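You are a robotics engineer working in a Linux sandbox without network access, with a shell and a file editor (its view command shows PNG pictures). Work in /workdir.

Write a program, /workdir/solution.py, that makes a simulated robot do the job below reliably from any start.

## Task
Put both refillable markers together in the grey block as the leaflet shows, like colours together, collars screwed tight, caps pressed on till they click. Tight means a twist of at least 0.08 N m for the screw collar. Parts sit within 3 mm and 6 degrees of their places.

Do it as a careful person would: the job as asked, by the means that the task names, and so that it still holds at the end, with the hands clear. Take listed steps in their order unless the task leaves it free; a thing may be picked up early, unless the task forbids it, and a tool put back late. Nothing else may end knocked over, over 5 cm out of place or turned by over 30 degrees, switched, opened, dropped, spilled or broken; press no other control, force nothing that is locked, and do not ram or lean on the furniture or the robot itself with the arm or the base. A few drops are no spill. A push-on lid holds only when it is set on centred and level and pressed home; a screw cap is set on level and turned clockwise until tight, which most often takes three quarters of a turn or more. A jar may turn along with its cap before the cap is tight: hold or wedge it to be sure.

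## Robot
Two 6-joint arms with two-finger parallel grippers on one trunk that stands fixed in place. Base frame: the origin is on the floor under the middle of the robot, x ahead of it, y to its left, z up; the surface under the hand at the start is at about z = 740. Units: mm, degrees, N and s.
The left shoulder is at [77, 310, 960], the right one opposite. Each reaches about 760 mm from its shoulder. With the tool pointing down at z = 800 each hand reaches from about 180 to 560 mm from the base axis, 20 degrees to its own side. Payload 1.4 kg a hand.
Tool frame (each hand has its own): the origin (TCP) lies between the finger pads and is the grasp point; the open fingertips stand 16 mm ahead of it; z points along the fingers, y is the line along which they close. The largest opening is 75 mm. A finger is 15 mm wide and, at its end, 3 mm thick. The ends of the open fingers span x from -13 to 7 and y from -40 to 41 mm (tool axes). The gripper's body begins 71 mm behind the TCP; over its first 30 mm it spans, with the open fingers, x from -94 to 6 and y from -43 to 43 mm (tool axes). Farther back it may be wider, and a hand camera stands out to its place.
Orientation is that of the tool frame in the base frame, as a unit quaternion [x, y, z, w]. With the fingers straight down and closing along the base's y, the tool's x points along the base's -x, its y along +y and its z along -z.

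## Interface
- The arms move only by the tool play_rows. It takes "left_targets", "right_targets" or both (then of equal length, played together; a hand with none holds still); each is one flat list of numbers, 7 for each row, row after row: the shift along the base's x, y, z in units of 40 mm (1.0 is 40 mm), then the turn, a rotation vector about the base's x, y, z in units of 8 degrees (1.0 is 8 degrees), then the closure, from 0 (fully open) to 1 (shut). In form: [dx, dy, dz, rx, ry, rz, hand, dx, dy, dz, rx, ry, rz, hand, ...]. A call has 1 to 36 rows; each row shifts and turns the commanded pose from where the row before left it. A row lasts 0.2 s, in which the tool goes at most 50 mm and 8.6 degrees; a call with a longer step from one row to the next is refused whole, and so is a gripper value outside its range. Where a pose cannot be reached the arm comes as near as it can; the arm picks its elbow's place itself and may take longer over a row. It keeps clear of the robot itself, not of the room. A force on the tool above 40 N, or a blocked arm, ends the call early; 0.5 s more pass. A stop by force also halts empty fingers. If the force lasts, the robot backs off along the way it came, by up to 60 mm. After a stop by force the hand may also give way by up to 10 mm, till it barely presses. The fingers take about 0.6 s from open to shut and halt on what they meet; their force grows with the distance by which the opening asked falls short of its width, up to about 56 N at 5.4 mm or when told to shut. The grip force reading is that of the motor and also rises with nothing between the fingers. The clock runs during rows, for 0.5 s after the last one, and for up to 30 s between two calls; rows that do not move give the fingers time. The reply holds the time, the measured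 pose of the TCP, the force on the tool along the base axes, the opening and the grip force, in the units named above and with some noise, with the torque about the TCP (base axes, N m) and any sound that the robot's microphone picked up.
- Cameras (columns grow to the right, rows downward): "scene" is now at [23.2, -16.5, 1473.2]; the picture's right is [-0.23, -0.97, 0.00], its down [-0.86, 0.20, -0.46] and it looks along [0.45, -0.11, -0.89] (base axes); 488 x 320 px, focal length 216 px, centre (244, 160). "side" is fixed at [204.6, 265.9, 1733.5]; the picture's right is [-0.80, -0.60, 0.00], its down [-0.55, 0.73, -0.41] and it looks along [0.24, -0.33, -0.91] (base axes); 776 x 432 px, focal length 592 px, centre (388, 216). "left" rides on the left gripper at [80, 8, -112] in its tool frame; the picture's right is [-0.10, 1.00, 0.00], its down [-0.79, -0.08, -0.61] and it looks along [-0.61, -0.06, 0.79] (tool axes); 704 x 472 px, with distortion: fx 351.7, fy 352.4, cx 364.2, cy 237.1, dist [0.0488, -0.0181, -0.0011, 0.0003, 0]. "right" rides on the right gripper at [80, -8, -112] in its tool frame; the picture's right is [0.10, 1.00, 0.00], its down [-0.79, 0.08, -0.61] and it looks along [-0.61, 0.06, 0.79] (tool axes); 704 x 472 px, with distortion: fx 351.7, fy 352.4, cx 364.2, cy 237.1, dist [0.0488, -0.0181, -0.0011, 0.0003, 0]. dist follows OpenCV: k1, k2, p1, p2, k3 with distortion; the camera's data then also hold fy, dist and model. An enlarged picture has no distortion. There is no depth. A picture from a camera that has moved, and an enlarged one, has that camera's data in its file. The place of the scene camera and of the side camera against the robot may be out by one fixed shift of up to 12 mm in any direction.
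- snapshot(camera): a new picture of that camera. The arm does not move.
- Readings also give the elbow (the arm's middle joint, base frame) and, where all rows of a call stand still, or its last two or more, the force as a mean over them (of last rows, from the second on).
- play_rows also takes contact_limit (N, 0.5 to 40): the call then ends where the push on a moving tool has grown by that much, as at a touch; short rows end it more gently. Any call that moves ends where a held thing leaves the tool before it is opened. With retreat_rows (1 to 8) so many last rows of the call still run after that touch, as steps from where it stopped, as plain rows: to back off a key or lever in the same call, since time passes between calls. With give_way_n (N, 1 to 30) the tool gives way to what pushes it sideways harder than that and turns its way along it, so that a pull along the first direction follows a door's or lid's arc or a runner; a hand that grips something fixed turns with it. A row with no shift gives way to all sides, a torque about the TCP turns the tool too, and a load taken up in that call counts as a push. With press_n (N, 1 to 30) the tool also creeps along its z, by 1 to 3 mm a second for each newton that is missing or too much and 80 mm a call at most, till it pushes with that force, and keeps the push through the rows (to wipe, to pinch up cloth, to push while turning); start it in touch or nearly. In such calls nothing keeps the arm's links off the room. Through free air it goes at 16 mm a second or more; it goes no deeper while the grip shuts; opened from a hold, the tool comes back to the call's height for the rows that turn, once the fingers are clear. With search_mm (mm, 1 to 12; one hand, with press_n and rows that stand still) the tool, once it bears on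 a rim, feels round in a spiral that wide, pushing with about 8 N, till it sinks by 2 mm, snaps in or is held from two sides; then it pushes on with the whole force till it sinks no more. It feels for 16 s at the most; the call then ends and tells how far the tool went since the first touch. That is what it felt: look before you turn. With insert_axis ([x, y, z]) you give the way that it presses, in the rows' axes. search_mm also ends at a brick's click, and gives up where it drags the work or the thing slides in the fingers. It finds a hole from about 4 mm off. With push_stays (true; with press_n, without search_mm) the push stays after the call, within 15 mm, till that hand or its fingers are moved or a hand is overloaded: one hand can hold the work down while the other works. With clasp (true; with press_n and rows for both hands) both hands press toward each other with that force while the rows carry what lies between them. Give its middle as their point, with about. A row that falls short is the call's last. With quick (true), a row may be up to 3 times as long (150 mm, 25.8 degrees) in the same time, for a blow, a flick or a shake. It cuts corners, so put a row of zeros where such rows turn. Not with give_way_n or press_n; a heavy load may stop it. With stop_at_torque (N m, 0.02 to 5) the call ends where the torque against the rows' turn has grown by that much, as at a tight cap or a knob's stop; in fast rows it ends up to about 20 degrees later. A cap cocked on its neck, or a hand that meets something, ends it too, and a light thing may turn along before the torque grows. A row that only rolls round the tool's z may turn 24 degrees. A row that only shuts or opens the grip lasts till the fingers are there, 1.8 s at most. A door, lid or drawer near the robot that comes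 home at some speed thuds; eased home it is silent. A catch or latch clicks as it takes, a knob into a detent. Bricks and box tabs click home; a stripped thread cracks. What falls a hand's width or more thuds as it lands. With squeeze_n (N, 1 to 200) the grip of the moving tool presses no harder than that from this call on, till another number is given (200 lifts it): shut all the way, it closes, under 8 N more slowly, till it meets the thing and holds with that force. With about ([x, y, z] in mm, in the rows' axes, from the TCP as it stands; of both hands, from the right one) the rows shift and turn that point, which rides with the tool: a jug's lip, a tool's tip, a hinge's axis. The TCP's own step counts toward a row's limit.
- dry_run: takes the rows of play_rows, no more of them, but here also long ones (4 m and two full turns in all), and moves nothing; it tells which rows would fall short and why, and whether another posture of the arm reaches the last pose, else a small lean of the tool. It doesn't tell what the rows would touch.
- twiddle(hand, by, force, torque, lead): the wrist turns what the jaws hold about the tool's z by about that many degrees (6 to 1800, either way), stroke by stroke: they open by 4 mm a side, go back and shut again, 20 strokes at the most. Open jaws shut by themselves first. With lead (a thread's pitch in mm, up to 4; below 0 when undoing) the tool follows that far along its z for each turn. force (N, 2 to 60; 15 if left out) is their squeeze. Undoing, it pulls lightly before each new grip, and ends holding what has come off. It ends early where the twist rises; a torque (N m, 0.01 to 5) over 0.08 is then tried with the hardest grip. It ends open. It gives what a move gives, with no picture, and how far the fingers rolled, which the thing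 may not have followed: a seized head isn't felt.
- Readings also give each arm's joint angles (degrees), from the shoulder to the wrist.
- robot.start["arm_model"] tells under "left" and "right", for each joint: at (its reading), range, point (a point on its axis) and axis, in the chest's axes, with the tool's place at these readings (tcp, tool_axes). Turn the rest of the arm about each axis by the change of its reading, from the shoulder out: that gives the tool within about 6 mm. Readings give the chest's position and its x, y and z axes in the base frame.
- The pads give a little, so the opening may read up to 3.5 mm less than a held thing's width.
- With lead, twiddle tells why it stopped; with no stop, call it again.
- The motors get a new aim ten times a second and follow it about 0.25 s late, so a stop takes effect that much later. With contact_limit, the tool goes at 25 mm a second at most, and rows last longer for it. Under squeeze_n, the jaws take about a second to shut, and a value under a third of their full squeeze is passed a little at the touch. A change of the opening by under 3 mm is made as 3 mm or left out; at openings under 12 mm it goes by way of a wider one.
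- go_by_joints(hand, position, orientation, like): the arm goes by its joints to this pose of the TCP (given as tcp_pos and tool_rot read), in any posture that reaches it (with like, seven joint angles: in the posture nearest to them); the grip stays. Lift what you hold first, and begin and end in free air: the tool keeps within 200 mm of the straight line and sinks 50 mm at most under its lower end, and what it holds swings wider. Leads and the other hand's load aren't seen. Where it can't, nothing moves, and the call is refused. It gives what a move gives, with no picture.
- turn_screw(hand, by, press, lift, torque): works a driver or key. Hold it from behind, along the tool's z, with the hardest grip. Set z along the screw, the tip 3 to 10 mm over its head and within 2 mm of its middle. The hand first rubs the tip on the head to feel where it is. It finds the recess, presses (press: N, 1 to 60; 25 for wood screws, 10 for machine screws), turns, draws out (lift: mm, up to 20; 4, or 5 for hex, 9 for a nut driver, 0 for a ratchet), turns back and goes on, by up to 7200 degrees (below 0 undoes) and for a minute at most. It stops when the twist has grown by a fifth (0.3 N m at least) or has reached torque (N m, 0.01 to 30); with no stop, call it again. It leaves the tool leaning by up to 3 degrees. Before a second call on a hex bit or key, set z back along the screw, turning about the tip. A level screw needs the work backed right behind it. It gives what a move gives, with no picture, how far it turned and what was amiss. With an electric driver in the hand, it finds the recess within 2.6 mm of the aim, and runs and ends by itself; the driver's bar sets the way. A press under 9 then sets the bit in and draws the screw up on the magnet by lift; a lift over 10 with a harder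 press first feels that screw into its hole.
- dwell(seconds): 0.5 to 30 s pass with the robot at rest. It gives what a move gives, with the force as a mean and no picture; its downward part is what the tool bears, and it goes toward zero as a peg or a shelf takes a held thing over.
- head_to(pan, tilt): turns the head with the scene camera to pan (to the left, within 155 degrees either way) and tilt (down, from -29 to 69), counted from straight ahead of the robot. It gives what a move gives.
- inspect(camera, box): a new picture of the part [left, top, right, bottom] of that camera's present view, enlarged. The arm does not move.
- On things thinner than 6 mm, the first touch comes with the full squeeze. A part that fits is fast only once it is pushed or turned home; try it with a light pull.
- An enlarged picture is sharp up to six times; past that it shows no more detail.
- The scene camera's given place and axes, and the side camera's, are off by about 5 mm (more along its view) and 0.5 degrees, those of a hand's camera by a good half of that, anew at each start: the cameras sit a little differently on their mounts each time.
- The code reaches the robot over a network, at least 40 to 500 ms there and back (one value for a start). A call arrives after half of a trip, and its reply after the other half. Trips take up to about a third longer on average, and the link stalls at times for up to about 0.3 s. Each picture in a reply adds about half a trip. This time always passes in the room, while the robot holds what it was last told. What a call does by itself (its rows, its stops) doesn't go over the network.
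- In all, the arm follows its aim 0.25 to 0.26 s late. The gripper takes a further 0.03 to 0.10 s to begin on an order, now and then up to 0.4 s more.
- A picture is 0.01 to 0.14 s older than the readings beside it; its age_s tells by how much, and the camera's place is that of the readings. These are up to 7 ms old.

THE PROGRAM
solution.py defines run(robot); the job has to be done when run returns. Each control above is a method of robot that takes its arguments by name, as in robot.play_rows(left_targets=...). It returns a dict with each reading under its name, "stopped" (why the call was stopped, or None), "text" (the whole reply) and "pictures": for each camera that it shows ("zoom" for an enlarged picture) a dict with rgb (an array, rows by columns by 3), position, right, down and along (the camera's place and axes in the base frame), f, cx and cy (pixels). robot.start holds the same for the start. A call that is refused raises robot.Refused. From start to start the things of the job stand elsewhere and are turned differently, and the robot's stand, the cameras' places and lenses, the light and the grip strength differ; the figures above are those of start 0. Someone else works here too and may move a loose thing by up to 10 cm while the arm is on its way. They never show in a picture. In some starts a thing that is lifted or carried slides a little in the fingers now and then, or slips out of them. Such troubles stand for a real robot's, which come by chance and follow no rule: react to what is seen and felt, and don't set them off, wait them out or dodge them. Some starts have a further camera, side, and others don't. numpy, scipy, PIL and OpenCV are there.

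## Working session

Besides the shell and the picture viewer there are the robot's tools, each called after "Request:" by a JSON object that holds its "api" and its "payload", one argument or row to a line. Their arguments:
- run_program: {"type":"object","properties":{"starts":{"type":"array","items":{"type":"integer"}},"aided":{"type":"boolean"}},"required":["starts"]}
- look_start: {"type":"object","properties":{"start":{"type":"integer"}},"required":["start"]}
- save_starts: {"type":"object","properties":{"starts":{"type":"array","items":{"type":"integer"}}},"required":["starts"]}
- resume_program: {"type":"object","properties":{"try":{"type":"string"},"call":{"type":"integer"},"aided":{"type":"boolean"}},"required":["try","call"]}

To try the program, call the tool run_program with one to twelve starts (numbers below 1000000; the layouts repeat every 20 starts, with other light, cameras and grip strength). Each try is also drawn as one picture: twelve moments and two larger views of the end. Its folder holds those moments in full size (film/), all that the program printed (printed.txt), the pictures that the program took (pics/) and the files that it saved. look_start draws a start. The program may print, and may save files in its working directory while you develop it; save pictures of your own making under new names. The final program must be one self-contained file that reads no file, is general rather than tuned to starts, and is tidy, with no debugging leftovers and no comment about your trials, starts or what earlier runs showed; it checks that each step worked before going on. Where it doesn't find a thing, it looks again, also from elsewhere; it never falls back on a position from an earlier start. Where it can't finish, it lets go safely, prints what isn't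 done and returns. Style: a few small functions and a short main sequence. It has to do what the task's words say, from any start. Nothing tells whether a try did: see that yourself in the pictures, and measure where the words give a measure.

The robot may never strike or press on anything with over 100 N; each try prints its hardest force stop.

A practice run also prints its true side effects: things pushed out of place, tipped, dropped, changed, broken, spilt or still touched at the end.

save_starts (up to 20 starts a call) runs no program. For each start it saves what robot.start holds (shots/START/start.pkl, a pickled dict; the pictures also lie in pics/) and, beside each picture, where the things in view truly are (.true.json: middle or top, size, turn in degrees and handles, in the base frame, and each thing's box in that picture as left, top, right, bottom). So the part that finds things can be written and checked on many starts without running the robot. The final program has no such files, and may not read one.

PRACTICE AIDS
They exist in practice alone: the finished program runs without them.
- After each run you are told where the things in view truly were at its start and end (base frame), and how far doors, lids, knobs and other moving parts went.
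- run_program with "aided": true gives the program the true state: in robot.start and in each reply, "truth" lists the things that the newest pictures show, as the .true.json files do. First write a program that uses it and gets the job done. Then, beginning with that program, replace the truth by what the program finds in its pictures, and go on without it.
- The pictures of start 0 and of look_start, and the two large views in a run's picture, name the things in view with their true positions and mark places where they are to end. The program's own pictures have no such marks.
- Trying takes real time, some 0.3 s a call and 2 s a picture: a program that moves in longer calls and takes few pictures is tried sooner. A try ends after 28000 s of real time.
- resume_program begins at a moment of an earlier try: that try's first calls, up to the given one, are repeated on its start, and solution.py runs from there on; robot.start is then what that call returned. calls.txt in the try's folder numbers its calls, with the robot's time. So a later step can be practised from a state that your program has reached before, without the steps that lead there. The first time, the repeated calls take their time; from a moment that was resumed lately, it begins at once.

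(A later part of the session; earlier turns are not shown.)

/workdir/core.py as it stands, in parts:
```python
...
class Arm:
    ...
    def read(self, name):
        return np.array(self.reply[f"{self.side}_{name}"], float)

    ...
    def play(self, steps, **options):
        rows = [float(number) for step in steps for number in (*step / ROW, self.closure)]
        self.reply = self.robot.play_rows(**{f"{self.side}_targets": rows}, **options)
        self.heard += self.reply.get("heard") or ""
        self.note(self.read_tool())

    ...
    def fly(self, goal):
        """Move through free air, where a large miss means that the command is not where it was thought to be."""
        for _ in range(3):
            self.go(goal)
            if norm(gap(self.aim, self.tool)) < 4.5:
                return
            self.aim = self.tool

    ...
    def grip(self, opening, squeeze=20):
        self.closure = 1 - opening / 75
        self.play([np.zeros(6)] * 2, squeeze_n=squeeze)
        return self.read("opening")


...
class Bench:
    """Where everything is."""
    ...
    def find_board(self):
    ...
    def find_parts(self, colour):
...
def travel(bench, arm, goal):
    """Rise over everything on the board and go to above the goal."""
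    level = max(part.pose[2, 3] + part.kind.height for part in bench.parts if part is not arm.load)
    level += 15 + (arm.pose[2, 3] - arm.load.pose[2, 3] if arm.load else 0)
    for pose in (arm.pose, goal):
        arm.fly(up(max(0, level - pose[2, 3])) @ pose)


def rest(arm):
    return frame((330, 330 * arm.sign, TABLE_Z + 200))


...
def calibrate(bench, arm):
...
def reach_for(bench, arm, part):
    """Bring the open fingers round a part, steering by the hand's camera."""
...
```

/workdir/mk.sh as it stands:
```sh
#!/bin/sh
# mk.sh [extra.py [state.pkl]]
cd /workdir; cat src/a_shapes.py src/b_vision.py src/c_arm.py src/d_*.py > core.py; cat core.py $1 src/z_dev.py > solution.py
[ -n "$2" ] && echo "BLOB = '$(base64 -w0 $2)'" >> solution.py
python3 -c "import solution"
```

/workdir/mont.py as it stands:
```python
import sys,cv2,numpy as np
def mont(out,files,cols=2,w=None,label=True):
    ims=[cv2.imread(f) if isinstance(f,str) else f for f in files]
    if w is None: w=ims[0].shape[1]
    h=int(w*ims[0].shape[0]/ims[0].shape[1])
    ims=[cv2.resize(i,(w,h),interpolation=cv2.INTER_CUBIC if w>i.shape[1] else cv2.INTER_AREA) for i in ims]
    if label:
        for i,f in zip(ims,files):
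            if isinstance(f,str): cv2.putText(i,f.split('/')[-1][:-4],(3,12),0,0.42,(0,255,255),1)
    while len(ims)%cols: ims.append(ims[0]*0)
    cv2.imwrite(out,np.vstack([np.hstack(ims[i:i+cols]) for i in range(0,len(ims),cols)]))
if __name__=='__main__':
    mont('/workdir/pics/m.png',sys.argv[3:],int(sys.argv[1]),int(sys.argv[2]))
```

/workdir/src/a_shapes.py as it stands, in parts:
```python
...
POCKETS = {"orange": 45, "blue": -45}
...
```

```bash
cd /workdir && cat src/d_task.py
```

```text
# ---------------------------------------------------------------- finding things

# For each kind of part, in the leaflet's order: its colour at some height, what it stands in, its size,
# the height and force at which it is held, by how many percent that flattens it, and the heights in the
# marker at which its foot enters and comes to rest.
Kind = namedtuple("Kind", "solids colour stand width height hold squeeze squash mouth seat")
RACK = [Lathe([(13, 0), (13, 10)])]
KINDS = {
    "barrel": Kind(BARREL, ("own", 75), None, 32, 84, 45, 20, 0, BLOCK_TOP - POCKET_FLOOR, 0),
    "ball": Kind(BALL, None, BALL_CUP, 12, 12, 3.3, 10, 0, 86, 82),
    "valve": Kind(VALVE, ("green", 25), RACK, 14, 31, 22.6, 15, 0, 84, 66),
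    "ring": Kind(RING, ("dark", 12), None, 21, 10, 1.8, 3, 10, 97, 86),
    "collar": Kind(COLLAR, ("own", 15), None, 27.5, 42, 10, 25, 0, 96, 79),
    "nib": Kind(NIB, ("pale", 24), RACK, 12, 33, 18, 5, 10, 112, 97),
    "cap": Kind(CAP, ("own", 32), None, 33.5, 65, 25, 20, 0, 130, 72),
}
SHOULDER = 70
GOOD = .55


class Part(Thing):
    def __init__(self, colour, noun):
        self.colour, self.noun, self.kind, self.placed = colour, noun, KINDS[noun], False
        self.name, self.twist = f"{colour} {noun}", 8 * (noun == "barrel")
        super().__init__(self.kind.solids)

    def surround(self, margin):
        return around(self.pose, self.kind.width / 2 + margin + 3, -margin, self.kind.height + margin)


def around(pose, radius, low, high):
    return apply(pose, [(radius * np.cos(a), radius * np.sin(a), z) for a in np.arange(8) * np.pi / 4 for z in (low, high)])


def level(things, height):
    """Stand things upright about a point on the first one's axis: a tilt that a picture gives them is the camera's."""
    pivot = things[0].pose @ up(height)
    for thing in things:
        thing.pose = upright(pivot) @ inv(pivot) @ thing.pose


def refine(view, things, others, pivot, spread, squash=0):
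    """Move the things to where the view shows them: close by, unless they match clearly better within the full spread."""
    match, poses = fit(view, things, others, pivot, np.divide(spread, 4), False, squash)
    if match < .85:
        farther = fit(view, things, others, pivot, spread, True, squash)
        if farther[0] > match + .1 * (match > .65):
            match, poses = farther
    if match > GOOD:
        for thing, pose in zip(things, poses):
            thing.pose = pose
    return match


class Bench:
    """Where everything is."""

    def __init__(self, robot):
        self.robot = robot
        self.arms = [Arm(robot, side) for side in ("left", "right")]
        self.board, self.block = Thing(BOARD), Thing(BLOCK)
        self.parts = [Part(colour, noun) for noun in KINDS for colour in POCKETS]

    def things(self):
        return [thing for thing in (self.block, *self.parts) if thing.pose is not None]

    def marker(self, colour):
        return [part for part in self.parts if part.placed and part.colour == colour]

    def head_view(self, wide, points):
        return View(self.robot.inspect(camera="scene", box=wide.box(points))["pictures"]["zoom"], wide.pose)

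    def find_board(self):
        self.robot.head_to(pan=0, tilt=55)
        self.head = wide = View(self.robot.snapshot(camera="scene")["pictures"]["scene"])
        _, self.board.pose = search(wide, self.board, frame((480, 0, TABLE_Z + 10)), (200, 240), 8, np.arange(-90, 90, 2))
        self.block.pose = self.board.pose
        view = self.head_view(wide, around(self.board.pose, 300, 0, 0))
        for _ in range(2):
            match = refine(view, [self.board, self.block], [], self.board.pose, [10, 10, 20, 2, 2, 3])
        if match < .7:
            raise Trouble("no board")
        wide.pose = upright(self.board.pose) @ inv(self.board.pose) @ wide.pose
        self.board.pose = self.block.pose = upright(self.board.pose)

    def find_parts(self, colour):
        centre = self.board.pose @ frame((0, np.sign(POCKETS[colour]) * 170, 0))
        view = self.head_view(self.head, around(centre, 140, 0, 80))
        others = [self.block] + [part for part in self.parts if part.placed]
        for noun in ("cap", "collar", "barrel", "valve", "ring", "nib", "ball"):
            part = next(part for part in self.parts if part.name == f"{colour} {noun}")
            if not part.placed:
                probe = part.kind.colour and (part.kind.colour[0].replace("own", colour), part.kind.colour[1])
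                shape = Thing(BALL + BALL_CUP) if noun == "ball" else part
                score, pose = search(view, shape, centre @ up(4 * (noun == "ball")), (130, 170), 1.5, colour=probe, others=others)
                log("survey", part.name, float(score), pose[:3, 3])
                if part.pose is None or norm(gap(part.pose, pose)[:3]) > 7:
                    if part.pose is not None: log("TROUBLE", "moved", part.name, gap(part.pose, pose)[:3])
                    part.pose = pose
                others.append(part)

    def sight(self, arm, doubts=(1, 6, 10)):
        """Let the arm learn where it is from how its camera sees block and board, searching ever wider."""
        view, best = arm.look(), 0
        scene = [Thing(thing.solids, thing.pose, 2.5) for thing in (self.board, *self.things()) if thing is not arm.load]
        hand = arm.fingers() + [arm.load] * bool(arm.load)
        for doubt in doubts:
            hiding = scene + [Thing(thing.solids, view.pose @ inv(arm.camera.pose) @ thing.pose, 1) for thing in hand]
            match, poses = fit(view, scene[:2], hiding, self.block.pose, [2 + doubt] * 3 + [.6 + doubt / 6] * 3, doubt > 1)
            if match > best + .03:
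                best, view.pose = match, self.board.pose @ inv(poses[0]) @ view.pose
            if best > .9:
                break
        log("sight", float(best), gap(arm.pose, view.pose @ inv(arm.camera.pose) @ arm.pose))
        return best > .78 and arm.learn(view, *view.outline(scene[:2], hiding)[::2])

    def measure(self, arm, view, things, pivot, spread, squash=0):
        stands = [Thing(part.kind.stand, part.pose, .7) for part in things
                  if part.kind.stand and not part.placed and part is not arm.load]
        things = things + [stand for stand in stands if stand.solids is BALL_CUP]
        return refine(view, things, self.things() + stands + arm.fingers(), pivot, spread, squash) > GOOD


# ---------------------------------------------------------------- handling

def travel(bench, arm, goal):
    """Rise over everything on the board and go to above the goal."""
    level = max(part.pose[2, 3] + part.kind.height for part in bench.parts if part is not arm.load)
    level += 15 + (arm.pose[2, 3] - arm.load.pose[2, 3] if arm.load else 0)
    for pose in (arm.pose, goal):
        arm.fly(up(max(0, level - pose[2, 3])) @ pose)


def rest(arm):
    return frame((330, 330 * arm.sign, TABLE_Z + 200))


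def find_fingers(arm):
    """Measure where the fingers are against the hand's camera, over one background after another."""
    best = GOOD
    for place in ((280, 200, 110), (340, 130, 110), (330, 300, 150)):
        arm.fly(frame(np.multiply(place, (1, arm.sign, 1)) + (0, 0, TABLE_Z), (0, 30, 0)))
        view = arm.look(apply(arm.pose @ TOOL, list(product((-25, 15), (-52, 52), (-10, 22)))))
        tips, shanks = arm.fingers()
        for _ in range(3):
            match = refine(view, [tips], [shanks], tips.pose, [4, 4, 4, .3, .3, .3])
            shanks.pose = tips.pose
        if match > best:
            best, arm.jaws = match, arm.jaws @ inv(arm.pose @ TOOL) @ tips.pose
            arm.note(arm.tool)
        if best > .8:
            return


def calibrate(bench, arm):
    find_fingers(arm)
    arm.closure, seen = .8, 0
    for x, y, z, lean in ((-65, 80, 135, 17), (-40, 90, 110, 0), (-130, 90, 110, 0), (-130, 90, 40, 0)):
        arm.fly(arm.facing(bench.block.pose @ frame((x, y * arm.sign, z))) @ frame(turn=(0, lean, 0)))
        seen += bench.sight(arm, (10, 25, 10, 20, 5)) and bench.sight(arm)
    if seen < 2:
        raise Trouble("no sight")
    travel(bench, arm, rest(arm))


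def see_held(bench, arm, view):
    part = arm.load
    spread = [1, 1, 1 if part.noun == "ring" else 4, 2, 6, 0] if part.kind.squash else [4, 1, 4, 2, 8, part.twist]
    seen = part.noun == "ball" or bench.measure(arm, view, [part], arm.pose @ up(4), spread, part.kind.squash) or part.noun == "ring"
    if arm.read("opening") < part.kind.width / 2 or not seen:
        raise Trouble(f"the {part.name} is not in the fingers")
    arm.hold = inv(arm.pose) @ part.pose
    log('hold', gap(np.eye(4), arm.hold @ up(part.kind.hold)))


def reach_for(bench, arm, part):
    """Bring the open fingers round a part, steering by the hand's camera."""
    kind, grasp = part.kind, inv(part.pose) @ arm.facing(part.pose) @ up(part.kind.hold)
    arm.closure = 1 - (kind.width + 16) / 75
    travel(bench, arm, part.pose @ grasp)
    bench.sight(arm)
    arm.settle(up(kind.height - kind.hold + 14) @ part.pose @ grasp, 20)
    for attempt in range(7):
        if part.placed:
            see_joint(bench, arm, part)
        elif not bench.measure(arm, arm.look(part.surround(6 if attempt else 14)), [part], part.pose @ up(kind.hold), [5, 5, 4, 1.5, 1.5, part.twist]):
            raise Trouble(f"the {part.name} is not where it was")
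        level([part], kind.hold)
        miss = (inv(arm.pose) @ part.pose @ grasp)[:3, 3]
        log("pick", part.name, miss)
        if all(abs(miss) < np.array([1, .8, .6]) * ((2 if kind.width > 25 else .8) + .2 * attempt)):
            return
        arm.settle(part.pose @ grasp)
    raise Trouble(f"the fingers do not get to the {part.name}")


def pick(bench, arm, part):
    reach_for(bench, arm, part)
    opening = arm.grip((part.kind.width - 3.3) * bool(part.kind.squash), part.kind.squeeze)
    log("grip", part.name, opening, arm.read("grasp_force"))
    if not -3.1 < opening - part.kind.width < 1.5:
        raise Trouble(f"the {part.name} was not caught properly")
    arm.load, arm.hold = part, inv(arm.pose) @ part.pose
    arm.hold[1, 3] = 0
    arm.go(up(15) @ arm.pose, 4)
    see_held(bench, arm, arm.look(part.surround(12)))


def seat_of(bench, part):
    """The foot of the marker that the part belongs to."""
    marker = [other for other in bench.marker(part.colour) if other is not part]
    return marker[0].pose if marker else bench.block.pose @ frame((0, POCKETS[part.colour], POCKET_FLOOR))


def hand_for(bench, arm, place):
    """The pose of the hand that holds its load upright, with its foot at that place in the marker."""
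    axis = seat_of(bench, arm.load) @ frame(place)
    turn = (yaw_of(arm.facing(axis)) - yaw_of(axis @ inv(arm.hold)) + 180) % 360 - 180
    return axis @ spin(90 * round(turn / 90) if arm.load.noun == "barrel" else turn) @ inv(arm.hold)


def see_joint(bench, arm, part):
    """Measure a part and its marker in one picture. Returns the place of the part's foot in the marker."""
    below = [other for other in bench.marker(part.colour) if other is not part]
    if not below:
        bench.sight(arm)
    seat = seat_of(bench, part)
    mouth = seat @ up(min(84, part.kind.mouth))
    view = arm.look(np.vstack([around(mouth, 26, -45, 0), part.surround(8)]))
    if part is arm.load:
        see_held(bench, arm, view)
    marker = below + [part] * part.placed
    if below and not bench.measure(arm, view, marker, mouth, [4, 4, 3, 1.5, 1.5, 0, 4 * part.placed]):
        raise Trouble(f"the {part.colour} marker is not where it was")
    spread = [4, 4, .3, 1, 1, part.twist] if part.noun in ("barrel", "ring") else [.5, .5, 2, 2, 2, 0]
    if part.placed and not bench.measure(arm, view, [part], part.pose @ up(part.kind.height / 2), spread):
        raise Trouble(f"the {part.name} is not in its seat")
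    if below:
        level(bench.marker(part.colour), 84)
    log("joint", part.name, gap(np.eye(4), inv(seat_of(bench, part)) @ part.pose))
    return (inv(seat_of(bench, part)) @ part.pose)[:3, 3]


def line_up(bench, arm, part, place):
    for attempt in range(8):
        arm.settle(hand_for(bench, arm, place))
        see_joint(bench, arm, part)
        miss = gap(part.pose, hand_for(bench, arm, place) @ arm.hold)
        log("line", part.name, miss)
        if norm(miss[:2]) < (1.7 if part.noun in ("ball", "cap") else .55) + .12 * attempt and abs(miss[2:]).max() < 2.3:
            return True


def lower(bench, arm, part, aside):
    """Lower a lined-up part by stages. Tells whether it got to its seat."""
    kind = part.kind
    for height in (*np.arange(kind.mouth - 4.5, kind.seat + 2, -10), kind.seat - 1):
        for way in ((), RUB):
            arm.settle(hand_for(bench, arm, (*aside, height)), 2, way)
            if see_joint(bench, arm, part)[2] < height + 3:
                break
            log("rub", part.name)
        else:
            log("TROUBLE", f"the {part.name} caught", float(height))
            return False
        aside = (0, 0)
    return True


def insert(bench, arm, part):
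    """Bring a held part into its marker. It is aimed a little short, since a hand that bears on a rim slides forward."""
    kind, marker = part.kind, bench.marker(part.colour)
    offset = (inv(marker[0].pose) @ marker[-1].pose)[:2, 3] if part.noun == "collar" else np.zeros(2)
    travel(bench, arm, hand_for(bench, arm, (0, 0, kind.mouth + 15)))
    bench.sight(arm)
    see_joint(bench, arm, part)
    arm.settle(hand_for(bench, arm, (0, 0, kind.mouth + 6)), 20)
    bench.sight(arm)
    see_joint(bench, arm, part)
    for short in (.3, 1, 0, 1.5, .6, -.6):
        aside = offset - short * arm.pose[:2, 0]
        if line_up(bench, arm, part, (*aside, kind.mouth + 2.5)) and lower(bench, arm, part, aside):
            return
    raise Trouble(f"the {part.name} does not go in")


def press(bench, arm, cap):
    arm.settle(arm.facing(cap.pose) @ up(cap.kind.hold))
    arm.grip(0, 35)
    home = aim = arm.pose
    for depth in range(4, 50, 4):
        if "snap" in arm.heard or "click" in arm.heard or arm.follow([aim @ frame((-.6 * depth, 0, -depth), (0, .2 * depth, 0))] * 2):
            break
        log("press", depth, gap(np.eye(4), inv(home) @ arm.pose), arm.read("wrist_force"), arm.heard)
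        aim = moved(aim, gap(arm.pose, home) * (.6, .6, 0, .6, .6, 0))
    arm.follow([home @ up(-2)])
    arm.grip(cap.kind.width + 12)
    if "snap" not in arm.heard and "click" not in arm.heard or see_joint(bench, arm, cap)[2] > SHOULDER + 2:
        raise Trouble(f"the {cap.name} has not clicked home")


def release(bench, arm):
    part, arm.load = arm.load, None
    arm.grip(part.kind.width + 16)
    part.pose, part.placed = seat_of(bench, part) @ up(16 if part.noun == "ball" else part.kind.seat), True


def screw(bench, arm, collar):
    stops = 0
    for stroke in range(30):
        centre = arm.facing(collar.pose @ up(10)) @ spin(10 * arm.sign)
        if stroke == 0:
            for turn in (-38, 38):
                arm.go(centre @ spin(turn), 6)
                bench.sight(arm)
                see_joint(bench, arm, collar)
                centre = arm.facing(collar.pose @ up(10)) @ spin(10 * arm.sign)
        arm.go(centre @ spin(38), 6)
        arm.grip(0, 15)
        stopped = arm.follow([centre @ frame((0, 0, -1.5 - 3 * a / 360), (0, 0, 38 - a)) for a in np.linspace(0, 76, 14)], stop_at_torque=.2)
        log('stroke', stopped, yaw_of(arm.pose), arm.read('moment'), arm.read('wrist_force'), gap(centre, arm.pose))
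        stops = stops + 1 if stopped and "torque" in stopped else 0
        arm.grip(41)
        if see_joint(bench, arm, collar)[2] < SHOULDER + .7 and stops >= 2:
            collar.pose = seat_of(bench, collar) @ up(SHOULDER)
            return
    raise Trouble(f"the {collar.name} does not get tight")


def install(bench, arm, part):
    arm.heard = ""
    for attempt in range(4):
        try:
            if part.placed:
                reach_for(bench, arm, part)
            else:
                if not arm.load:
                    bench.find_parts(part.colour)
                    pick(bench, arm, part)
                insert(bench, arm, part)
                release(bench, arm)
            if part.noun != "ball" and see_joint(bench, arm, part)[2] > part.kind.seat + 2.5:
                raise Trouble(f"the {part.name} sits too high")
            part.pose = upright(part.pose)
            if part.noun == "collar":
                screw(bench, arm, part)
            if part.noun == "cap":
                press(bench, arm, part)
            return True
        except Trouble as trouble:
            log("TROUBLE", trouble)
            save(bench)
            arm.look()
            if not arm.load or arm.read("opening") < part.kind.width / 2 or "left the tool" in (arm.reply["stopped"] or ""):
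                arm.load = None
                arm.grip(part.kind.width + 16)
        finally:
            if not arm.load:
                travel(bench, arm, rest(arm))
                save(bench)


def run(robot):
    bench = Bench(robot)
    for arm in bench.arms:
        arm.fly(rest(arm))
    bench.find_board()
    for colour in POCKETS:
        bench.find_parts(colour)
    for arm in bench.arms:
        calibrate(bench, arm)
    failed = set()
    for part in bench.parts:
        arm = bench.arms[POCKETS[part.colour] < 0]
        if part.colour not in failed and not install(bench, arm, part):
            print("failed:", part.name)
            failed.add(part.colour)
            travel(bench, arm, rest(arm))
```

```bash
cd /workdir && cat src/z_dev.py; cat lg.sh; cat ov.py; cat ed.py; ls; ls runs 2>/dev/null | tail -30
```

```text
# ================= development only
import pickle as _pk, traceback as _tb, os as _os, sys as _sys
np.set_printoptions(suppress=True, precision=2, linewidth=220)
_LOG, _N, _ROWS = [], [0], []
def log(*a):
    _LOG.append(f"[{_N[0]}] " + " ".join(f"{x:.2f}" if isinstance(x, float) else str(x) for x in a))
    if a[0] == 'TROUBLE': print(_LOG[-1][:70].replace('TROUBLE the', ''))
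_fit = fit
_K = [0]
def fit(view, things, others, pivot, spread, reach, squash=0):
    q, P = _fit(view, things, others, pivot, spread, reach, squash); M = P[0] @ inv(things[0].pose)
    name = getattr(things[0], 'name', 'board' if things[0].solids is BOARD else 'thing').replace(' ', '_') + ('+' if len(things) > 1 else '')
    log("  far" if reach else "  fit", name, "q", float(q), "d", gap(np.eye(4), inv(pivot) @ M @ pivot), "at", (M @ pivot)[:3, 3])
    keep = view.__dict__.get('_last') == name and reach and view._near is not None and q < view._near + .1 * (view._near > .65)
    view._near = None if reach else q
    if DRAW and not keep:
        tr = [Thing(t.solids, p) for t, p in zip(things, P)]
        im = view.__dict__.setdefault('_im', view.rgb[..., ::-1].copy())
        if view.__dict__.get('_last') == name: im[:] = view.rgb[..., ::-1]
        view._last = name
        for p in view.outline(tr, [o for o in others if o not in things] + tr)[1]:
            cv2.circle(im, tuple(int(c) for c in p * 16), 12, (255, 0, 255) if q > .55 else (0, 0, 255), -1, 16, 4)
        cv2.imwrite(f"o{_N[0]:03d}.jpg", im)
    return q, P
class _Robot:
    def __init__(s, r): s._r = r; s.start = r.start; s.Refused = r.Refused; _ROWS.append((0, 'start', {}, dict(r.start)))
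    def __getattr__(s, n):
        def call(**k):
            r = getattr(s._r, n)(**k); _N[0] += 1
            for h in ('left', 'right'):
                if h + '_targets' in k:
                    rows = np.reshape(k[h + '_targets'], (-1, 7))
                    snd = [l for l in r['text'].split('\n') if l and not l.startswith(('left', 'right', 'time', 'chest', 'head'))]
                    log("    ", h[0], len(rows), (rows[:, :6].sum(0) * ROW).round(1), {a: b for a, b in k.items() if 'targets' not in a} or '', 't', r['time'], 'F', r[h + '_wrist_force'], 'M', r[h + '_moment'], 'op', r[h + '_opening'], r[h + '_grasp_force'], r['stopped'] or '', snd or '')
                    _ROWS.append((_N[0], h, k, {a: b for a, b in r.items() if a != 'pictures'}))
            if r.get('truth'): _ROWS.append((_N[0], 'truth', k, r['truth']))
            return r
        return call
_run = run
DRAW = True
def run(robot):
    try: _run(_Robot(robot))
    except Exception:
        log(_tb.format_exc()); print(_tb.format_exc()[-500:])
    open('log.txt', 'w').write('\n'.join(_LOG) + '\n'); _pk.dump(_ROWS, open('rows.pkl', 'wb'))

def save(bench):
    arms = [{k: v for k, v in a.__dict__.items() if k in ('aim', 'closure', 'usual', 'heard', 'errors', 'doubt', 'mount', 'jaws', 'hold', 'model', 'chest')} | dict(load=a.load and a.load.name, cam={k: v for k, v in a.camera.__dict__.items() if k in ('f', 'size', 'centre')}) for a in bench.arms]
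    st = dict(arms=arms, board=bench.board.pose, block=bench.block.pose, parts=[(p.pose, p.placed) for p in bench.parts], head={k: v for k, v in bench.head.__dict__.items() if k in ('f', 'size', 'centre', 'pose', 'read')}, n=_N[0])
    _pk.dump(st, open(f'state{_N[0]}.pkl', 'wb')); log('saved')
def restore(robot, blob):
    import base64
    st = _pk.loads(base64.b64decode(blob)); b = Bench.__new__(Bench); b.robot = robot; _N[0] = st['n']
    b.board, b.block = Thing(BOARD, st['board']), Thing(BLOCK, st['block'])
    b.parts = [Part(colour, noun) for noun in KINDS for colour in POCKETS]
    for p, v in zip(b.parts, st['parts']): p.pose, p.placed = v
    b.head = View.__new__(View); b.head.__dict__.update(st['head']); b.arms = []
    for side, d in zip(('left', 'right'), st['arms']):
        a = Arm.__new__(Arm); a.__dict__.update(d); a.robot, a.side, a.reply, a.sign = robot, side, robot.start, 1 if side == 'left' else -1
        if side + '_tcp_pos' not in a.reply: a.reply = robot.dwell(seconds=.5)
        a.camera = View.__new__(View); a.camera.__dict__.update(d['cam']); a.load = next((p for p in b.parts if p.name == d['load']), None)
        a.note(a.read_tool()); b.arms.append(a)
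    return b
#!/bin/sh
# lg.sh RUN FROM TO [exclude]
awk -v a=$2 -v b=$3 '{n=substr($1,2)+0} (n>=a&&n<=b)||$1!~/^\[/' /workdir/runs/$1*/log.txt | grep -v "${4:-     [lr] \|fit board}" | sed 's/ at \[.*//; s/  */ /g; s/orange/o/g; s/blue/b/g' | cut -c1-190
import sys,glob,os
from mont import mont
d=glob.glob(f'/workdir/runs/{sys.argv[1]}*')[0];cols,w=int(sys.argv[2]),int(sys.argv[3]);fs=[]
for a in sys.argv[4:]:
    if ':' in a: d=glob.glob(f'/workdir/runs/{a[:-1]}*')[0];continue
    lo,hi=(a.split('-')*2)[:2];fs+=[f for n in range(int(lo),int(hi)+1) if os.path.exists(f:=f'{d}/o{n:03d}.jpg')]
mont('/workdir/pics/m.png',fs,cols,w)
def sub(p,*pairs):
    s=open(p).read()
    for a,b in pairs:
        if isinstance(a,tuple): i=s.index(a[0]); j=s.index(a[1],i) if a[1] else len(s); s=s[:i]+b+s[j:]
        else:
            assert s.count(a)==1,a; s=s.replace(a,b)
    open(p,'w').write(s)
base.py
core.py
ed.py
ev.py
geo.py
kin.py
lg.sh
mk.sh
mont.py
o0
o1
ov.py
pics
rec.py
rec0.pkl
rec1.pkl
reg.pkl
replay.py
runs
s1.pkl
s2.pkl
shape.py
shots
sn.py
solution.py
src
st.py
st2.py
start0
t1.py
t1.txt
t10.py
t11.py
t12.py
t13.py
t14.py
t15.py
t16.py
t17.py
t18.py
t19.py
t2.py
t20.py
t21.py
t22.py
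t23.py
t24.py
t25.py
t26.py
t27.py
t28.py
t3.py
t4.py
t5.py
t6.py
t7.py
t8.py
t9.py
views.pkl
views5.pkl
vis.py
021_start106
021_start107
021_start108
021_start109
021_start110
021_start111
021_start112
021_start113
023_start106
023_start109
023_start110
023_start113
024_start107
024_start109
024_start113
024_start114
024_start115
024_start116
024_start117
024_start118
024_start119
024_start120
025_start109
025_start116
025_start121
025_start122
025_start123
025_start124
025_start125
025_start126
```

View /workdir/start0/pics/000_side.png

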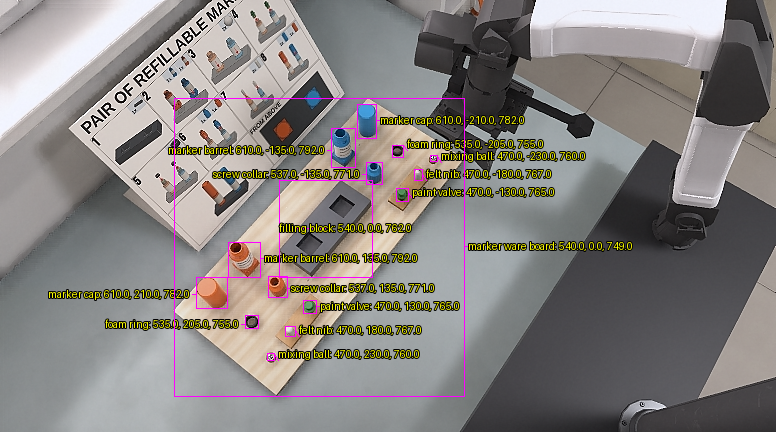

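```bash
cd /workdir && ls runs/025_start124 | grep -v '^o[0-9]' | head -40; cat rec.py; cat sn.py; cat ev.py; cat mont.py; df -h . | tail -1
```

```text
calls.txt
film
film.png
log.txt
pics
printed.txt
rows.pkl
solution.py
state117.pkl
state146.pkl
state175.pkl
state209.pkl
state247.pkl
state277.pkl
state313.pkl
state431.pkl
state555.pkl
state594.pkl
state609.pkl
state614.pkl
state619.pkl
state624.pkl
state678.pkl
state76.pkl
"""rec.py RUN... : replays a try and records the inputs of every measure() and sight() -> cases.pkl"""
import sys,glob,pickle,json,os,copy,numpy as np,types,io,contextlib
from replay import load
def replay(d):
    src=open(d+'/solution.py').read(); m=types.ModuleType('core'); sys.modules['core']=m; exec(src,m.__dict__); m.DRAW=False; m.save=lambda b:None
    R=pickle.load(open(d+'/rows.pkl','rb')); n=int(d.split('start')[-1])
    plays={r[0]:r[3] for r in R if r[1] not in('truth','start')}
    allp=sorted(glob.glob(d+'/pics/*.png'),key=lambda f:int(os.path.basename(f).split('_')[0])); pics=[f for f in allp if '/000_' not in f]
    st=[r[3] for r in R if r[1]=='start']
    class Fake:
        start=st[0] if st else pickle.load(open(f'shots/{n}/start.pkl','rb')); Refused=RuntimeError; k=0
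        def play_rows(s,**k): s.k+=1; return plays[s.k]
        def head_to(s,**k): s.k+=1; return {}
        def snapshot(s,camera): s.k+=1; s.f=pics.pop(0); return {'pictures':{camera:load(s.f)}}
        def inspect(s,camera,box): s.k+=1; s.f=pics.pop(0); return {'pictures':{'zoom':load(s.f)}}
    F=Fake(); C=[]; T=lambda t:(lambda u:(setattr(u,"name",getattr(t,"name","thing")),u)[1])(m.Thing(t.solids,t.pose,t.halo))
    ref=m.refine
    def r2(view,things,others,pivot,spread,*a):
        c=dict(n=F.k,file=F.f,cam=view.pose,things=[T(t) for t in things],others=[T(t) for t in others if t not in things],pivot=pivot,spread=spread,args=a,by=sys._getframe(2).f_code.co_name)
        c['q']=q=ref(view,things,others,pivot,spread,*a); c['res']=things[0].pose; C.append(c); return q
    m.refine=r2
    look=m.Arm.look
    def l2(a,points=None):
        v=look(a,points); fr=sys._getframe(1)
        if fr.f_code.co_name=='sight':
            b=fr.f_locals['self']; C.append(dict(n=F.k,file=F.f,cam=v.pose,by='sight',things=[T(b.board),T(b.block)],others=[T(p) for p in b.parts if p is not a.load and p.pose is not None],fixed=a.fingers()+([T(a.load)] if a.load else [])))
        return v
    m.Arm.look=l2
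    try: m._run(F)
    except Exception as e: print(d,'ended',F.k,repr(e))
    pickle.dump(C,open(d+'/cases.pkl','wb'))
if __name__=='__main__':
    for d in sorted(sum((glob.glob(f'runs/{a}*') for a in sys.argv[1:]),[])):
        o=io.StringIO()
        with contextlib.redirect_stdout(o): replay(d)
        print(d,[l for l in o.getvalue().split('\n') if 'ended' in l])
from core import *
import pickle,glob,json,sys
from replay import load
np.set_printoptions(suppress=True, precision=2, linewidth=220)
def snaps(run): return pickle.load(open(glob.glob(f'runs/{run}*')[0]+'/snaps.pkl','rb'))
def world(s):
    v=View(load(s['file']),s['cam']); P={}
    for k,(pose,pl) in s['parts'].items():
        p=Part(*k.split()); p.pose,p.placed=pose,pl; P[k]=p
    f=[Thing("fingers", finger_pair(piece, s['opening']), s['hand'] @ TOOL) for piece in (FINGERTIP, SHANK)]
    return v,P,f,Thing('board',BOARD,s['board']),Thing('block',BLOCK,s['board'])
def draw(v,things,others,name,text=''):
    im=v.rgb[...,::-1].copy()
    for p in v.outline(things,others)[1]: cv2.circle(im,tuple(int(c) for c in p*16),14,(255,0,255),-1,16,4)
    cv2.putText(im,text,(5,460),0,.8,(0,255,0),2); cv2.imwrite(name,im)
def cases(run): return pickle.load(open(glob.glob(f'runs/{run}*')[0]+'/cases.pkl','rb'))
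import sys,glob,pickle,re,numpy as np
for d in sorted(sum((glob.glob(f'runs/{a}*') for a in sys.argv[1:]),[])):
    print('==',d)
    R=pickle.load(open(d+'/rows.pkl','rb')); last={}
    for n,h,k,r in R:
        if h in('truth','start'): continue
        cl=k[h+'_targets'][-1]; op=r[h+'_opening']; f=r[h+'_grasp_force']
        ev=[]
        if r['stopped'] and 'torque' not in r['stopped']: ev.append(r['stopped'][:90])
        if r.get('heard') and r['heard']!='snap': ev.append(r['heard'])
        if cl==1 and h in last and last[h][0]==1 and 'squeeze_n' not in k and (abs(op-last[h][1])>.45 or f<.4*last[h][2]): ev.append(f'op {last[h][1]}->{op} f {last[h][2]}->{f}')
        last[h]=(cl,op,f)
        if ev: print(' ',n,h,r['time'],ev)
    prev=None
    for l in open(d+'/log.txt'):
        if ' pick ' in l: prev=None; name=' '.join(l.split()[2:4])
        if ' hold ' in l:
            v=np.array(re.findall(r'-?\d+\.\d*',l),float)[:5]
            if (prev is None and np.abs(v).max()>2.5) or (prev is not None and np.abs(v-prev).max()>1.3): print('  slide',l.split()[0],name,prev,v)
            prev=v
import sys,cv2,numpy as np
def mont(out,files,cols=2,w=None,label=True):
    ims=[cv2.imread(f) if isinstance(f,str) else f for f in files]
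    if w is None: w=ims[0].shape[1]
    h=int(w*ims[0].shape[0]/ims[0].shape[1])
    ims=[cv2.resize(i,(w,h),interpolation=cv2.INTER_CUBIC if w>i.shape[1] else cv2.INTER_AREA) for i in ims]
    if label:
        for i,f in zip(ims,files):
            if isinstance(f,str): cv2.putText(i,f.split('/')[-1][:-4],(3,12),0,0.42,(0,255,255),1)
    while len(ims)%cols: ims.append(ims[0]*0)
    cv2.imwrite(out,np.vstack([np.hstack(ims[i:i+cols]) for i in range(0,len(ims),cols)]))
if __name__=='__main__':
    mont('/workdir/pics/m.png',sys.argv[3:],int(sys.argv[1]),int(sys.argv[2]))
/dev/vda        252G  7.7G   74G  10% /
```

```bash
cd /workdir && ls runs | tr '\n' ' '; echo; grep -l "left the tool" runs/*/log.txt; for f in $(grep -l "left the tool" runs/*/log.txt); do echo == $f; grep -B0 "left the tool" $f | cut -c1-330; done
```

```text
002_start3 003_start3 004_start10 004_start3 004_start8 005_start3 006_start3 007_start3 007_start8 008_start3 009_start3 010_start3 011_start3 012_start3 013_start3 014_start25 014_start3 015_start25 016_start25 017_start25 018_start25 019_start25 020_start100 020_start101 020_start102 020_start103 021_start104 021_start105 021_start106 021_start107 021_start108 021_start109 021_start110 021_start111 021_start112 021_start113 023_start106 023_start109 023_start110 023_start113 024_start107 024_start109 024_start113 024_start114 024_start115 024_start116 024_start117 024_start118 024_start119 024_start120 025_start109 025_start116 025_start121 025_start122 025_start123 025_start124 025_start125 025_start126 
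runs/013_start3/log.txt
runs/020_start101/log.txt
runs/021_start113/log.txt
runs/023_start106/log.txt
runs/024_start109/log.txt
runs/025_start109/log.txt
runs/025_start116/log.txt
runs/025_start121/log.txt
runs/025_start122/log.txt
runs/025_start124/log.txt
== runs/013_start3/log.txt
[80]      l 4 [-1.8  2.8 13.1  0.3  0.6  0.2]  t 104.90 F [-0.9, -0.6, -2.6] M [0.01, -0.05, 0.06] op 0.00 19.20 stopped in row 4 (left hand): the held thing left the tool; the commanded pose is now the measured one ['stopped in row 4 (left hand): the held thing left the tool; the commanded pose is now the measured one']
== runs/020_start101/log.txt
[146]      r 8 [ 66.5 191.9   0.8   0.1  -0.4  18.3]  t 204.80 F [0.1, 0.9, 0.7] M [0.01, 0.04, -0.05] op 0.00 44.90 stopped in row 5 (right hand): the held thing left the tool; the commanded pose is now the measured one ['heard: thud', 'stopped in row 5 (right hand): the held thing left the tool; the commanded pose is now the m
== runs/021_start113/log.txt
[33]      l 4 [ 5.3 -1.2 83.   0.1  0.2 -0.1]  t 50.20 F [0.7, 0.6, -0.1] M [0.0, 0.01, 0.02] op 20.90 0.10 stopped in row 4 (left hand): the held thing left the tool; the commanded pose is now the measured one ['stopped in row 4 (left hand): the held thing left the tool; the commanded pose is now the measured one']
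== runs/023_start106/log.txt
[43]      l 4 [ 0.4  0.2 83.7  0.3  0.4  0.1]  t 73.70 F [-9.1, 1.4, -1.2] M [0.0, -0.03, 0.01] op 7.20 0.00 stopped in row 4 (left hand): the held thing left the tool; the commanded pose is now the measured one ['stopped in row 4 (left hand): the held thing left the tool; the commanded pose is now the measured one']
== runs/024_start109/log.txt
[498]      l 14 [ -6.2  -7.8  -2.8  -7.7   1.7 -77.5] {'stop_at_torque': 0.2} t 684.70 F [0.6, -0.9, 0.2] M [0.0, -0.04, -0.02] op 0.80 0.00 stopped in row 9 (left hand): the held thing left the tool; the commanded pose is now the measured one ['stopped in row 9 (left hand): the held thing left the tool; the commanded pose is no
[498] stroke stopped in row 9 (left hand): the held thing left the tool; the commanded pose is now the measured one -32.66 [ 0.   -0.04 -0.02] [ 0.6 -0.9  0.2] [11.34 -7.11  6.33 -1.34 -3.09 -5.78]
--
[503]      l 14 [ -6.2  -7.7  -2.8  -7.7   1.7 -77.5] {'stop_at_torque': 0.2} t 696.50 F [-0.7, -0.2, -0.9] M [0.03, 0.02, 0.02] op 0.40 0.00 stopped in row 14 (left hand): the held thing left the tool; the commanded pose is now the measured one ['stopped in row 14 (left hand): the held thing left the tool; the commanded pose is
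[503] stroke stopped in row 14 (left hand): the held thing left the tool; the commanded pose is now the measured one -63.63 [0.03 0.02 0.02] [-0.7 -0.2 -0.9] [  5.62 -10.09   5.67  -1.5   -2.19 -36.85]
--
[508]      l 14 [ -6.2  -7.7  -2.8  -7.7   1.7 -77.5] {'stop_at_torque': 0.2} t 710.20 F [-0.5, -1.2, 0.6] M [0.03, 0.01, -0.01] op 0.00 18.00 stopped in row 14 (left hand): the held thing left the tool; the commanded pose is now the measured one ['stopped in row 14 (left hand): the held thing left the tool; the commanded pose i
[508] stroke stopped in row 14 (left hand): the held thing left the tool; the commanded pose is now the measured one -60.07 [ 0.03  0.01 -0.01] [-0.5 -1.2  0.6] [  5.58  -9.57   5.1   -1.84  -2.01 -33.42]
--
[513]      l 14 [ -6.2  -7.7  -2.8  -7.7   1.7 -77.5] {'stop_at_torque': 0.2} t 721.00 F [-1.3, 0.2, 1.7] M [0.09, 0.02, 0.05] op 7.20 1.80 stopped in row 10 (left hand): the held thing left the tool; the commanded pose is now the measured one ['stopped in row 10 (left hand): the held thing left the tool; the commanded pose is n
[513] stroke stopped in row 10 (left hand): the held thing left the tool; the commanded pose is now the measured one -37.34 [0.09 0.02 0.05] [-1.3  0.2  1.7] [  7.99  -5.06   3.23  -1.24  -1.79 -10.82]
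== runs/025_start109/log.txt
[915]      l 2 [0. 0. 0. 0. 0. 0.] {'squeeze_n': 5} t 1321.90 F [0.5, 0.7, -0.1] M [-0.01, 0.0, 0.0] op 8.40 43.80 stopped in row 2 (left hand): the held thing left the tool; the commanded pose is now the measured one ['stopped in row 2 (left hand): the held thing left the tool; the commanded pose is now the measured one']
== runs/025_start116/log.txt
[259]      l 2 [0. 0. 0. 0. 0. 0.] {'squeeze_n': 3} t 316.40 F [0.0, 0.0, -0.8] M [0.02, -0.06, 0.06] op 17.60 2.10 stopped in row 2 (left hand): the held thing left the tool; the commanded pose is now the measured one ['stopped in row 2 (left hand): the held thing left the tool; the commanded pose is now the measured one']
--
[280]      l 2 [0. 0. 0. 0. 0. 0.] {'squeeze_n': 3} t 344.80 F [0.7, 0.3, 0.6] M [0.01, 0.01, 0.03] op 17.60 5.70 stopped in row 2 (left hand): the held thing left the tool; the commanded pose is now the measured one ['stopped in row 2 (left hand): the held thing left the tool; the commanded pose is now the measured one']
--
[692]      r 2 [0. 0. 0. 0. 0. 0.] {'squeeze_n': 5} t 1020.00 F [-0.1, -0.2, 0.6] M [0.01, -0.02, -0.03] op 8.40 40.60 stopped in row 2 (right hand): the held thing left the tool; the commanded pose is now the measured one ['stopped in row 2 (right hand): the held thing left the tool; the commanded pose is now the measured one']
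--
[705]      r 2 [0. 0. 0. 0. 0. 0.] {'squeeze_n': 5} t 1038.80 F [0.1, 0.9, -0.4] M [-0.02, 0.0, 0.02] op 8.40 40.40 stopped in row 2 (right hand): the held thing left the tool; the commanded pose is now the measured one ['stopped in row 2 (right hand): the held thing left the tool; the commanded pose is now the measured one']
--
[720]      r 2 [0. 0. 0. 0. 0. 0.] {'squeeze_n': 5} t 1059.50 F [-0.6, -0.6, 0.0] M [0.04, 0.04, -0.02] op 8.40 39.60 stopped in row 2 (right hand): the held thing left the tool; the commanded pose is now the measured one ['stopped in row 2 (right hand): the held thing left the tool; the commanded pose is now the measured one']
== runs/025_start121/log.txt
[607]      l 2 [0. 0. 0. 0. 0. 0.] {'squeeze_n': 5} t 1013.80 F [0.6, 0.2, -0.1] M [-0.01, -0.02, 0.04] op 8.40 45.20 stopped in row 2 (left hand): the held thing left the tool; the commanded pose is now the measured one ['stopped in row 2 (left hand): the held thing left the tool; the commanded pose is now the measured one']
--
[620]      l 2 [0. 0. 0. 0. 0. 0.] {'squeeze_n': 5} t 1034.10 F [0.4, -1.5, 0.4] M [-0.02, 0.02, 0.01] op 8.40 42.80 stopped in row 2 (left hand): the held thing left the tool; the commanded pose is now the measured one ['stopped in row 2 (left hand): the held thing left the tool; the commanded pose is now the measured one']
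== runs/025_start122/log.txt
[93]      r 4 [-1.4 -0.  94.1 -0.   0.2 -0.2]  t 106.20 F [-8.6, -2.1, -0.4] M [0.0, -0.04, -0.06] op 11.00 0.00 stopped in row 4 (right hand): the held thing left the tool; the commanded pose is now the measured one ['stopped in row 4 (right hand): the held thing left the tool; the commanded pose is now the measured one']
== runs/025_start124/log.txt
[603]      r 2 [0. 0. 0. 0. 0. 0.] {'squeeze_n': 5} t 1170.90 F [-0.3, -0.1, 0.5] M [0.03, 0.06, 0.04] op 8.90 40.90 stopped in row 2 (right hand): the held thing left the tool; the commanded pose is now the measured one ['stopped in row 2 (right hand): the held thing left the tool; the commanded pose is now the measured one']
```

```bash
cd /workdir && ./lg.sh 025_start124 595 616 "fit board" | cut -c1-260
```

```text
[595] survey b cap 0.82 [ 606.8 -214.6 750.79]
[595] survey b nib 0.64 [ 468.79 -186.18 750.79]
[596] r 1 [ 0.8 0.5 -0.7 -0. -0.1 -0.6] t 1156.40 F [-2.1, -0.3, -1.1] M [0.01, 0.03, 0.06] op 30.30 0.00 
[597] r 9 [139.4 138.3 -32. 0.6 -0.2 25.9] t 1159.20 F [-4.5, -1.6, -0.5] M [0.01, 0.04, -0.01] op 27.80 0.00 
[598] sight 0.96 [-0.17 0.26 0.43 -0.01 -0.03 0.01]
[598] learn 0.92 240
[599] r 13 [ -0.8 0.2 -107.2 -0. 0. -0. ] t 1163.70 F [-1.7, -0.8, 0.0] M [0.01, 0.03, 0.05] op 27.80 0.10 
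[600] fit b_nib q 0.96 d [-0.73 1.23 0.21 -0.02 -0. -0. ]
[600] pick b nib [ -0.32 1.53 -29.15]
[601] r 10 [ -1.1 1.3 -28.8 -0.1 -0. 0.2] t 1167.50 F [-1.1, -0.4, 1.1] M [-0.03, 0.04, -0.02] op 27.80 0.10 
[602] fit b_nib q 0.96 d [-0.49 0.35 0.12 -0.01 -0.01 -0. ]
[602] pick b nib [ 0.6 -0.77 0.35]
[603] r 2 [0. 0. 0. 0. 0. 0.] {'squeeze_n': 5} t 1170.90 F [-0.3, -0.1, 0.5] M [0.03, 0.06, 0.04] op 8.90 40.90 stopped in row 2 (right hand): the held thing left the tool; the commanded pos
[603] grip b nib 8.9 40.9
[604] r 4 [ 0.9 0.3 15.4 0.2 0. -0.2] t 1172.70 F [3.9, 0.2, -2.1] M [0.05, -0.07, 0.01] op 8.50 41.30 
[605] fit b_nib q 0.97 d [ 0.02 -0.11 0.18 -0.29 -0.2 0. ]
[605] hold [ -0.79 -0.05 -0.12 -0.51 -0.37 -25.33]
[606] r 6 [ 2.1 0.4 138.3 0.1 -0. 0.1] t 1175.60 F [-1.8, -0.8, -1.4] M [0.03, -0.09, 0.0] op 8.50 41.00 
[607] r 7 [ 70.7 132.1 1.7 0.3 0.4 12.2] t 1178.10 F [2.6, 0.7, 0.4] M [-0.04, 0.07, 0.02] op 12.60 0.60 
[608] far board+ q 1.00 d [ 0.24 0.5 -0.41 0.03 -0.06 0.07]
[608] sight 1.00 [ 0.37 -1.6 0.25 -0.04 -0.02 -0.27]
[608] learn 0.71 101
[609] fit b_nib q 0.29 d [-0.03 0. -0.76 0.02 0.09 -0. ]
[609] far b_nib q 0.37 d [ 0.06 1.07 2.58 -0.08 -0.98 -0. ]
[609] TROUBLE the b nib is not in the fingers
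[609] saved
[611] r 1 [-0.7 -0.4 -0. 0.2 -0.1 -0.2] t 1181.80 F [1.0, 0.2, 0.8] M [-0.01, 0.0, -0.02] op 9.20 0.20 
[612] r 1 [-0. 1.8 0.1 -0.2 0.1 0.4] t 1183.00 F [-3.6, -1.8, -1.1] M [0.02, -0.05, 0.02] op 9.20 0.00 
[613] sight 0.93 [-0.1 0.04 0.2 -0.08 -0.04 -0.06]
[613] learn 0.65 102
[614] fit b_nib q 0.37 d [-0.04 0.03 -0.95 0.04 0.21 -0. ]
[614] far b_nib q 0.45 d [-0.05 0.94 -1.07 0.48 -1.21 -0. ]
[614] TROUBLE the b nib is not in the fingers
[614] saved
[616] r 1 [ 1.8 0.1 0.1 0.3 -0. -0.3] t 1186.50 F [4.7, 2.1, 1.1] M [-0.05, 0.02, 0.0] op 9.20 0.10 
```

```bash
cd /workdir && for n in barrel ball valve ring collar nib cap; do echo -n "$n: "; grep -h " grip [ob][a-z]* $n" runs/02[45]*/log.txt | awk '{printf "%.1f/%.0f ", $5,$6}'; echo; done
```

```text
barrel: 31.2/17 31.5/16 31.2/16 31.2/16 31.2/17 31.2/17 31.2/16 31.2/16 30.6/16 31.3/16 31.4/16 31.4/16 31.4/16 31.1/17 31.1/19 31.0/20 31.4/19 
ball: 10.6/12 10.6/12 10.8/12 10.8/12 10.6/20 10.6/19 10.8/10 10.6/21 11.0/7 10.8/11 10.7/18 10.7/19 10.5/21 10.5/21 10.6/22 
valve: 12.9/14 12.9/13 13.2/10 12.8/14 13.0/14 13.0/14 13.0/14 13.0/15 13.0/13 13.0/13 12.9/14 12.9/11 12.9/13 12.9/14 13.1/13 
ring: 18.6/4 19.4/2 17.6/2 17.6/6 19.2/2 18.4/3 19.2/2 19.2/2 19.4/2 19.4/2 18.7/4 18.8/4 18.9/4 18.9/4 18.5/3 18.9/4 19.5/3 
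collar: 27.0/23 27.0/23 27.2/21 27.2/21 26.9/23 26.9/23 26.8/24 27.1/21 26.9/26 26.9/26 27.0/22 27.0/20 26.9/24 26.9/24 26.9/26 
nib: 8.4/44 9.5/7 10.3/6 10.0/4 8.8/41 8.4/41 8.4/40 8.4/40 8.4/45 8.4/43 10.3/4 10.1/8 9.7/9 9.3/8 9.0/17 10.4/4 8.9/41 10.1/5 10.8/4 10.2/5 
cap: 32.3/18 32.7/16 32.4/16 32.4/17 32.4/17 32.3/16 32.4/16 32.5/16 32.6/16 32.5/16 32.5/19 32.6/17 
```

```bash
cd /workdir && cat > src/x3.py <<'EOF'


def run(robot):
    bench = Bench(robot)
    for arm in bench.arms:
        arm.fly(rest(arm))
    bench.find_board()
    for colour in POCKETS:
        bench.find_parts(colour)
    for arm, colour in zip(bench.arms, POCKETS):
        calibrate(bench, arm)
        part = next(p for p in bench.parts if p.name == colour + " nib")
        reach_for(bench, arm, part)
        for ask, sq in ((9.6, 20), (9.0, 20), (9.6, 5), (0, 10)):
            out = []
            for k in range(4):
                op = arm.grip(ask, sq); f = arm.read("grasp_force"); s = '!' * bool(arm.reply["stopped"])
                arm.play([np.zeros(6)] * 3)
                out.append(f"{op:.1f}/{f:.0f}{s}>{arm.read('opening'):.1f}/{arm.read('grasp_force'):.0f}" + '!' * bool(arm.reply["stopped"]))
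                arm.grip(28)
            print(arm.side[0], ask, sq, *out)
        travel(bench, arm, rest(arm))
EOF
./mk.sh src/x3.py
```

```text
(no output)
```

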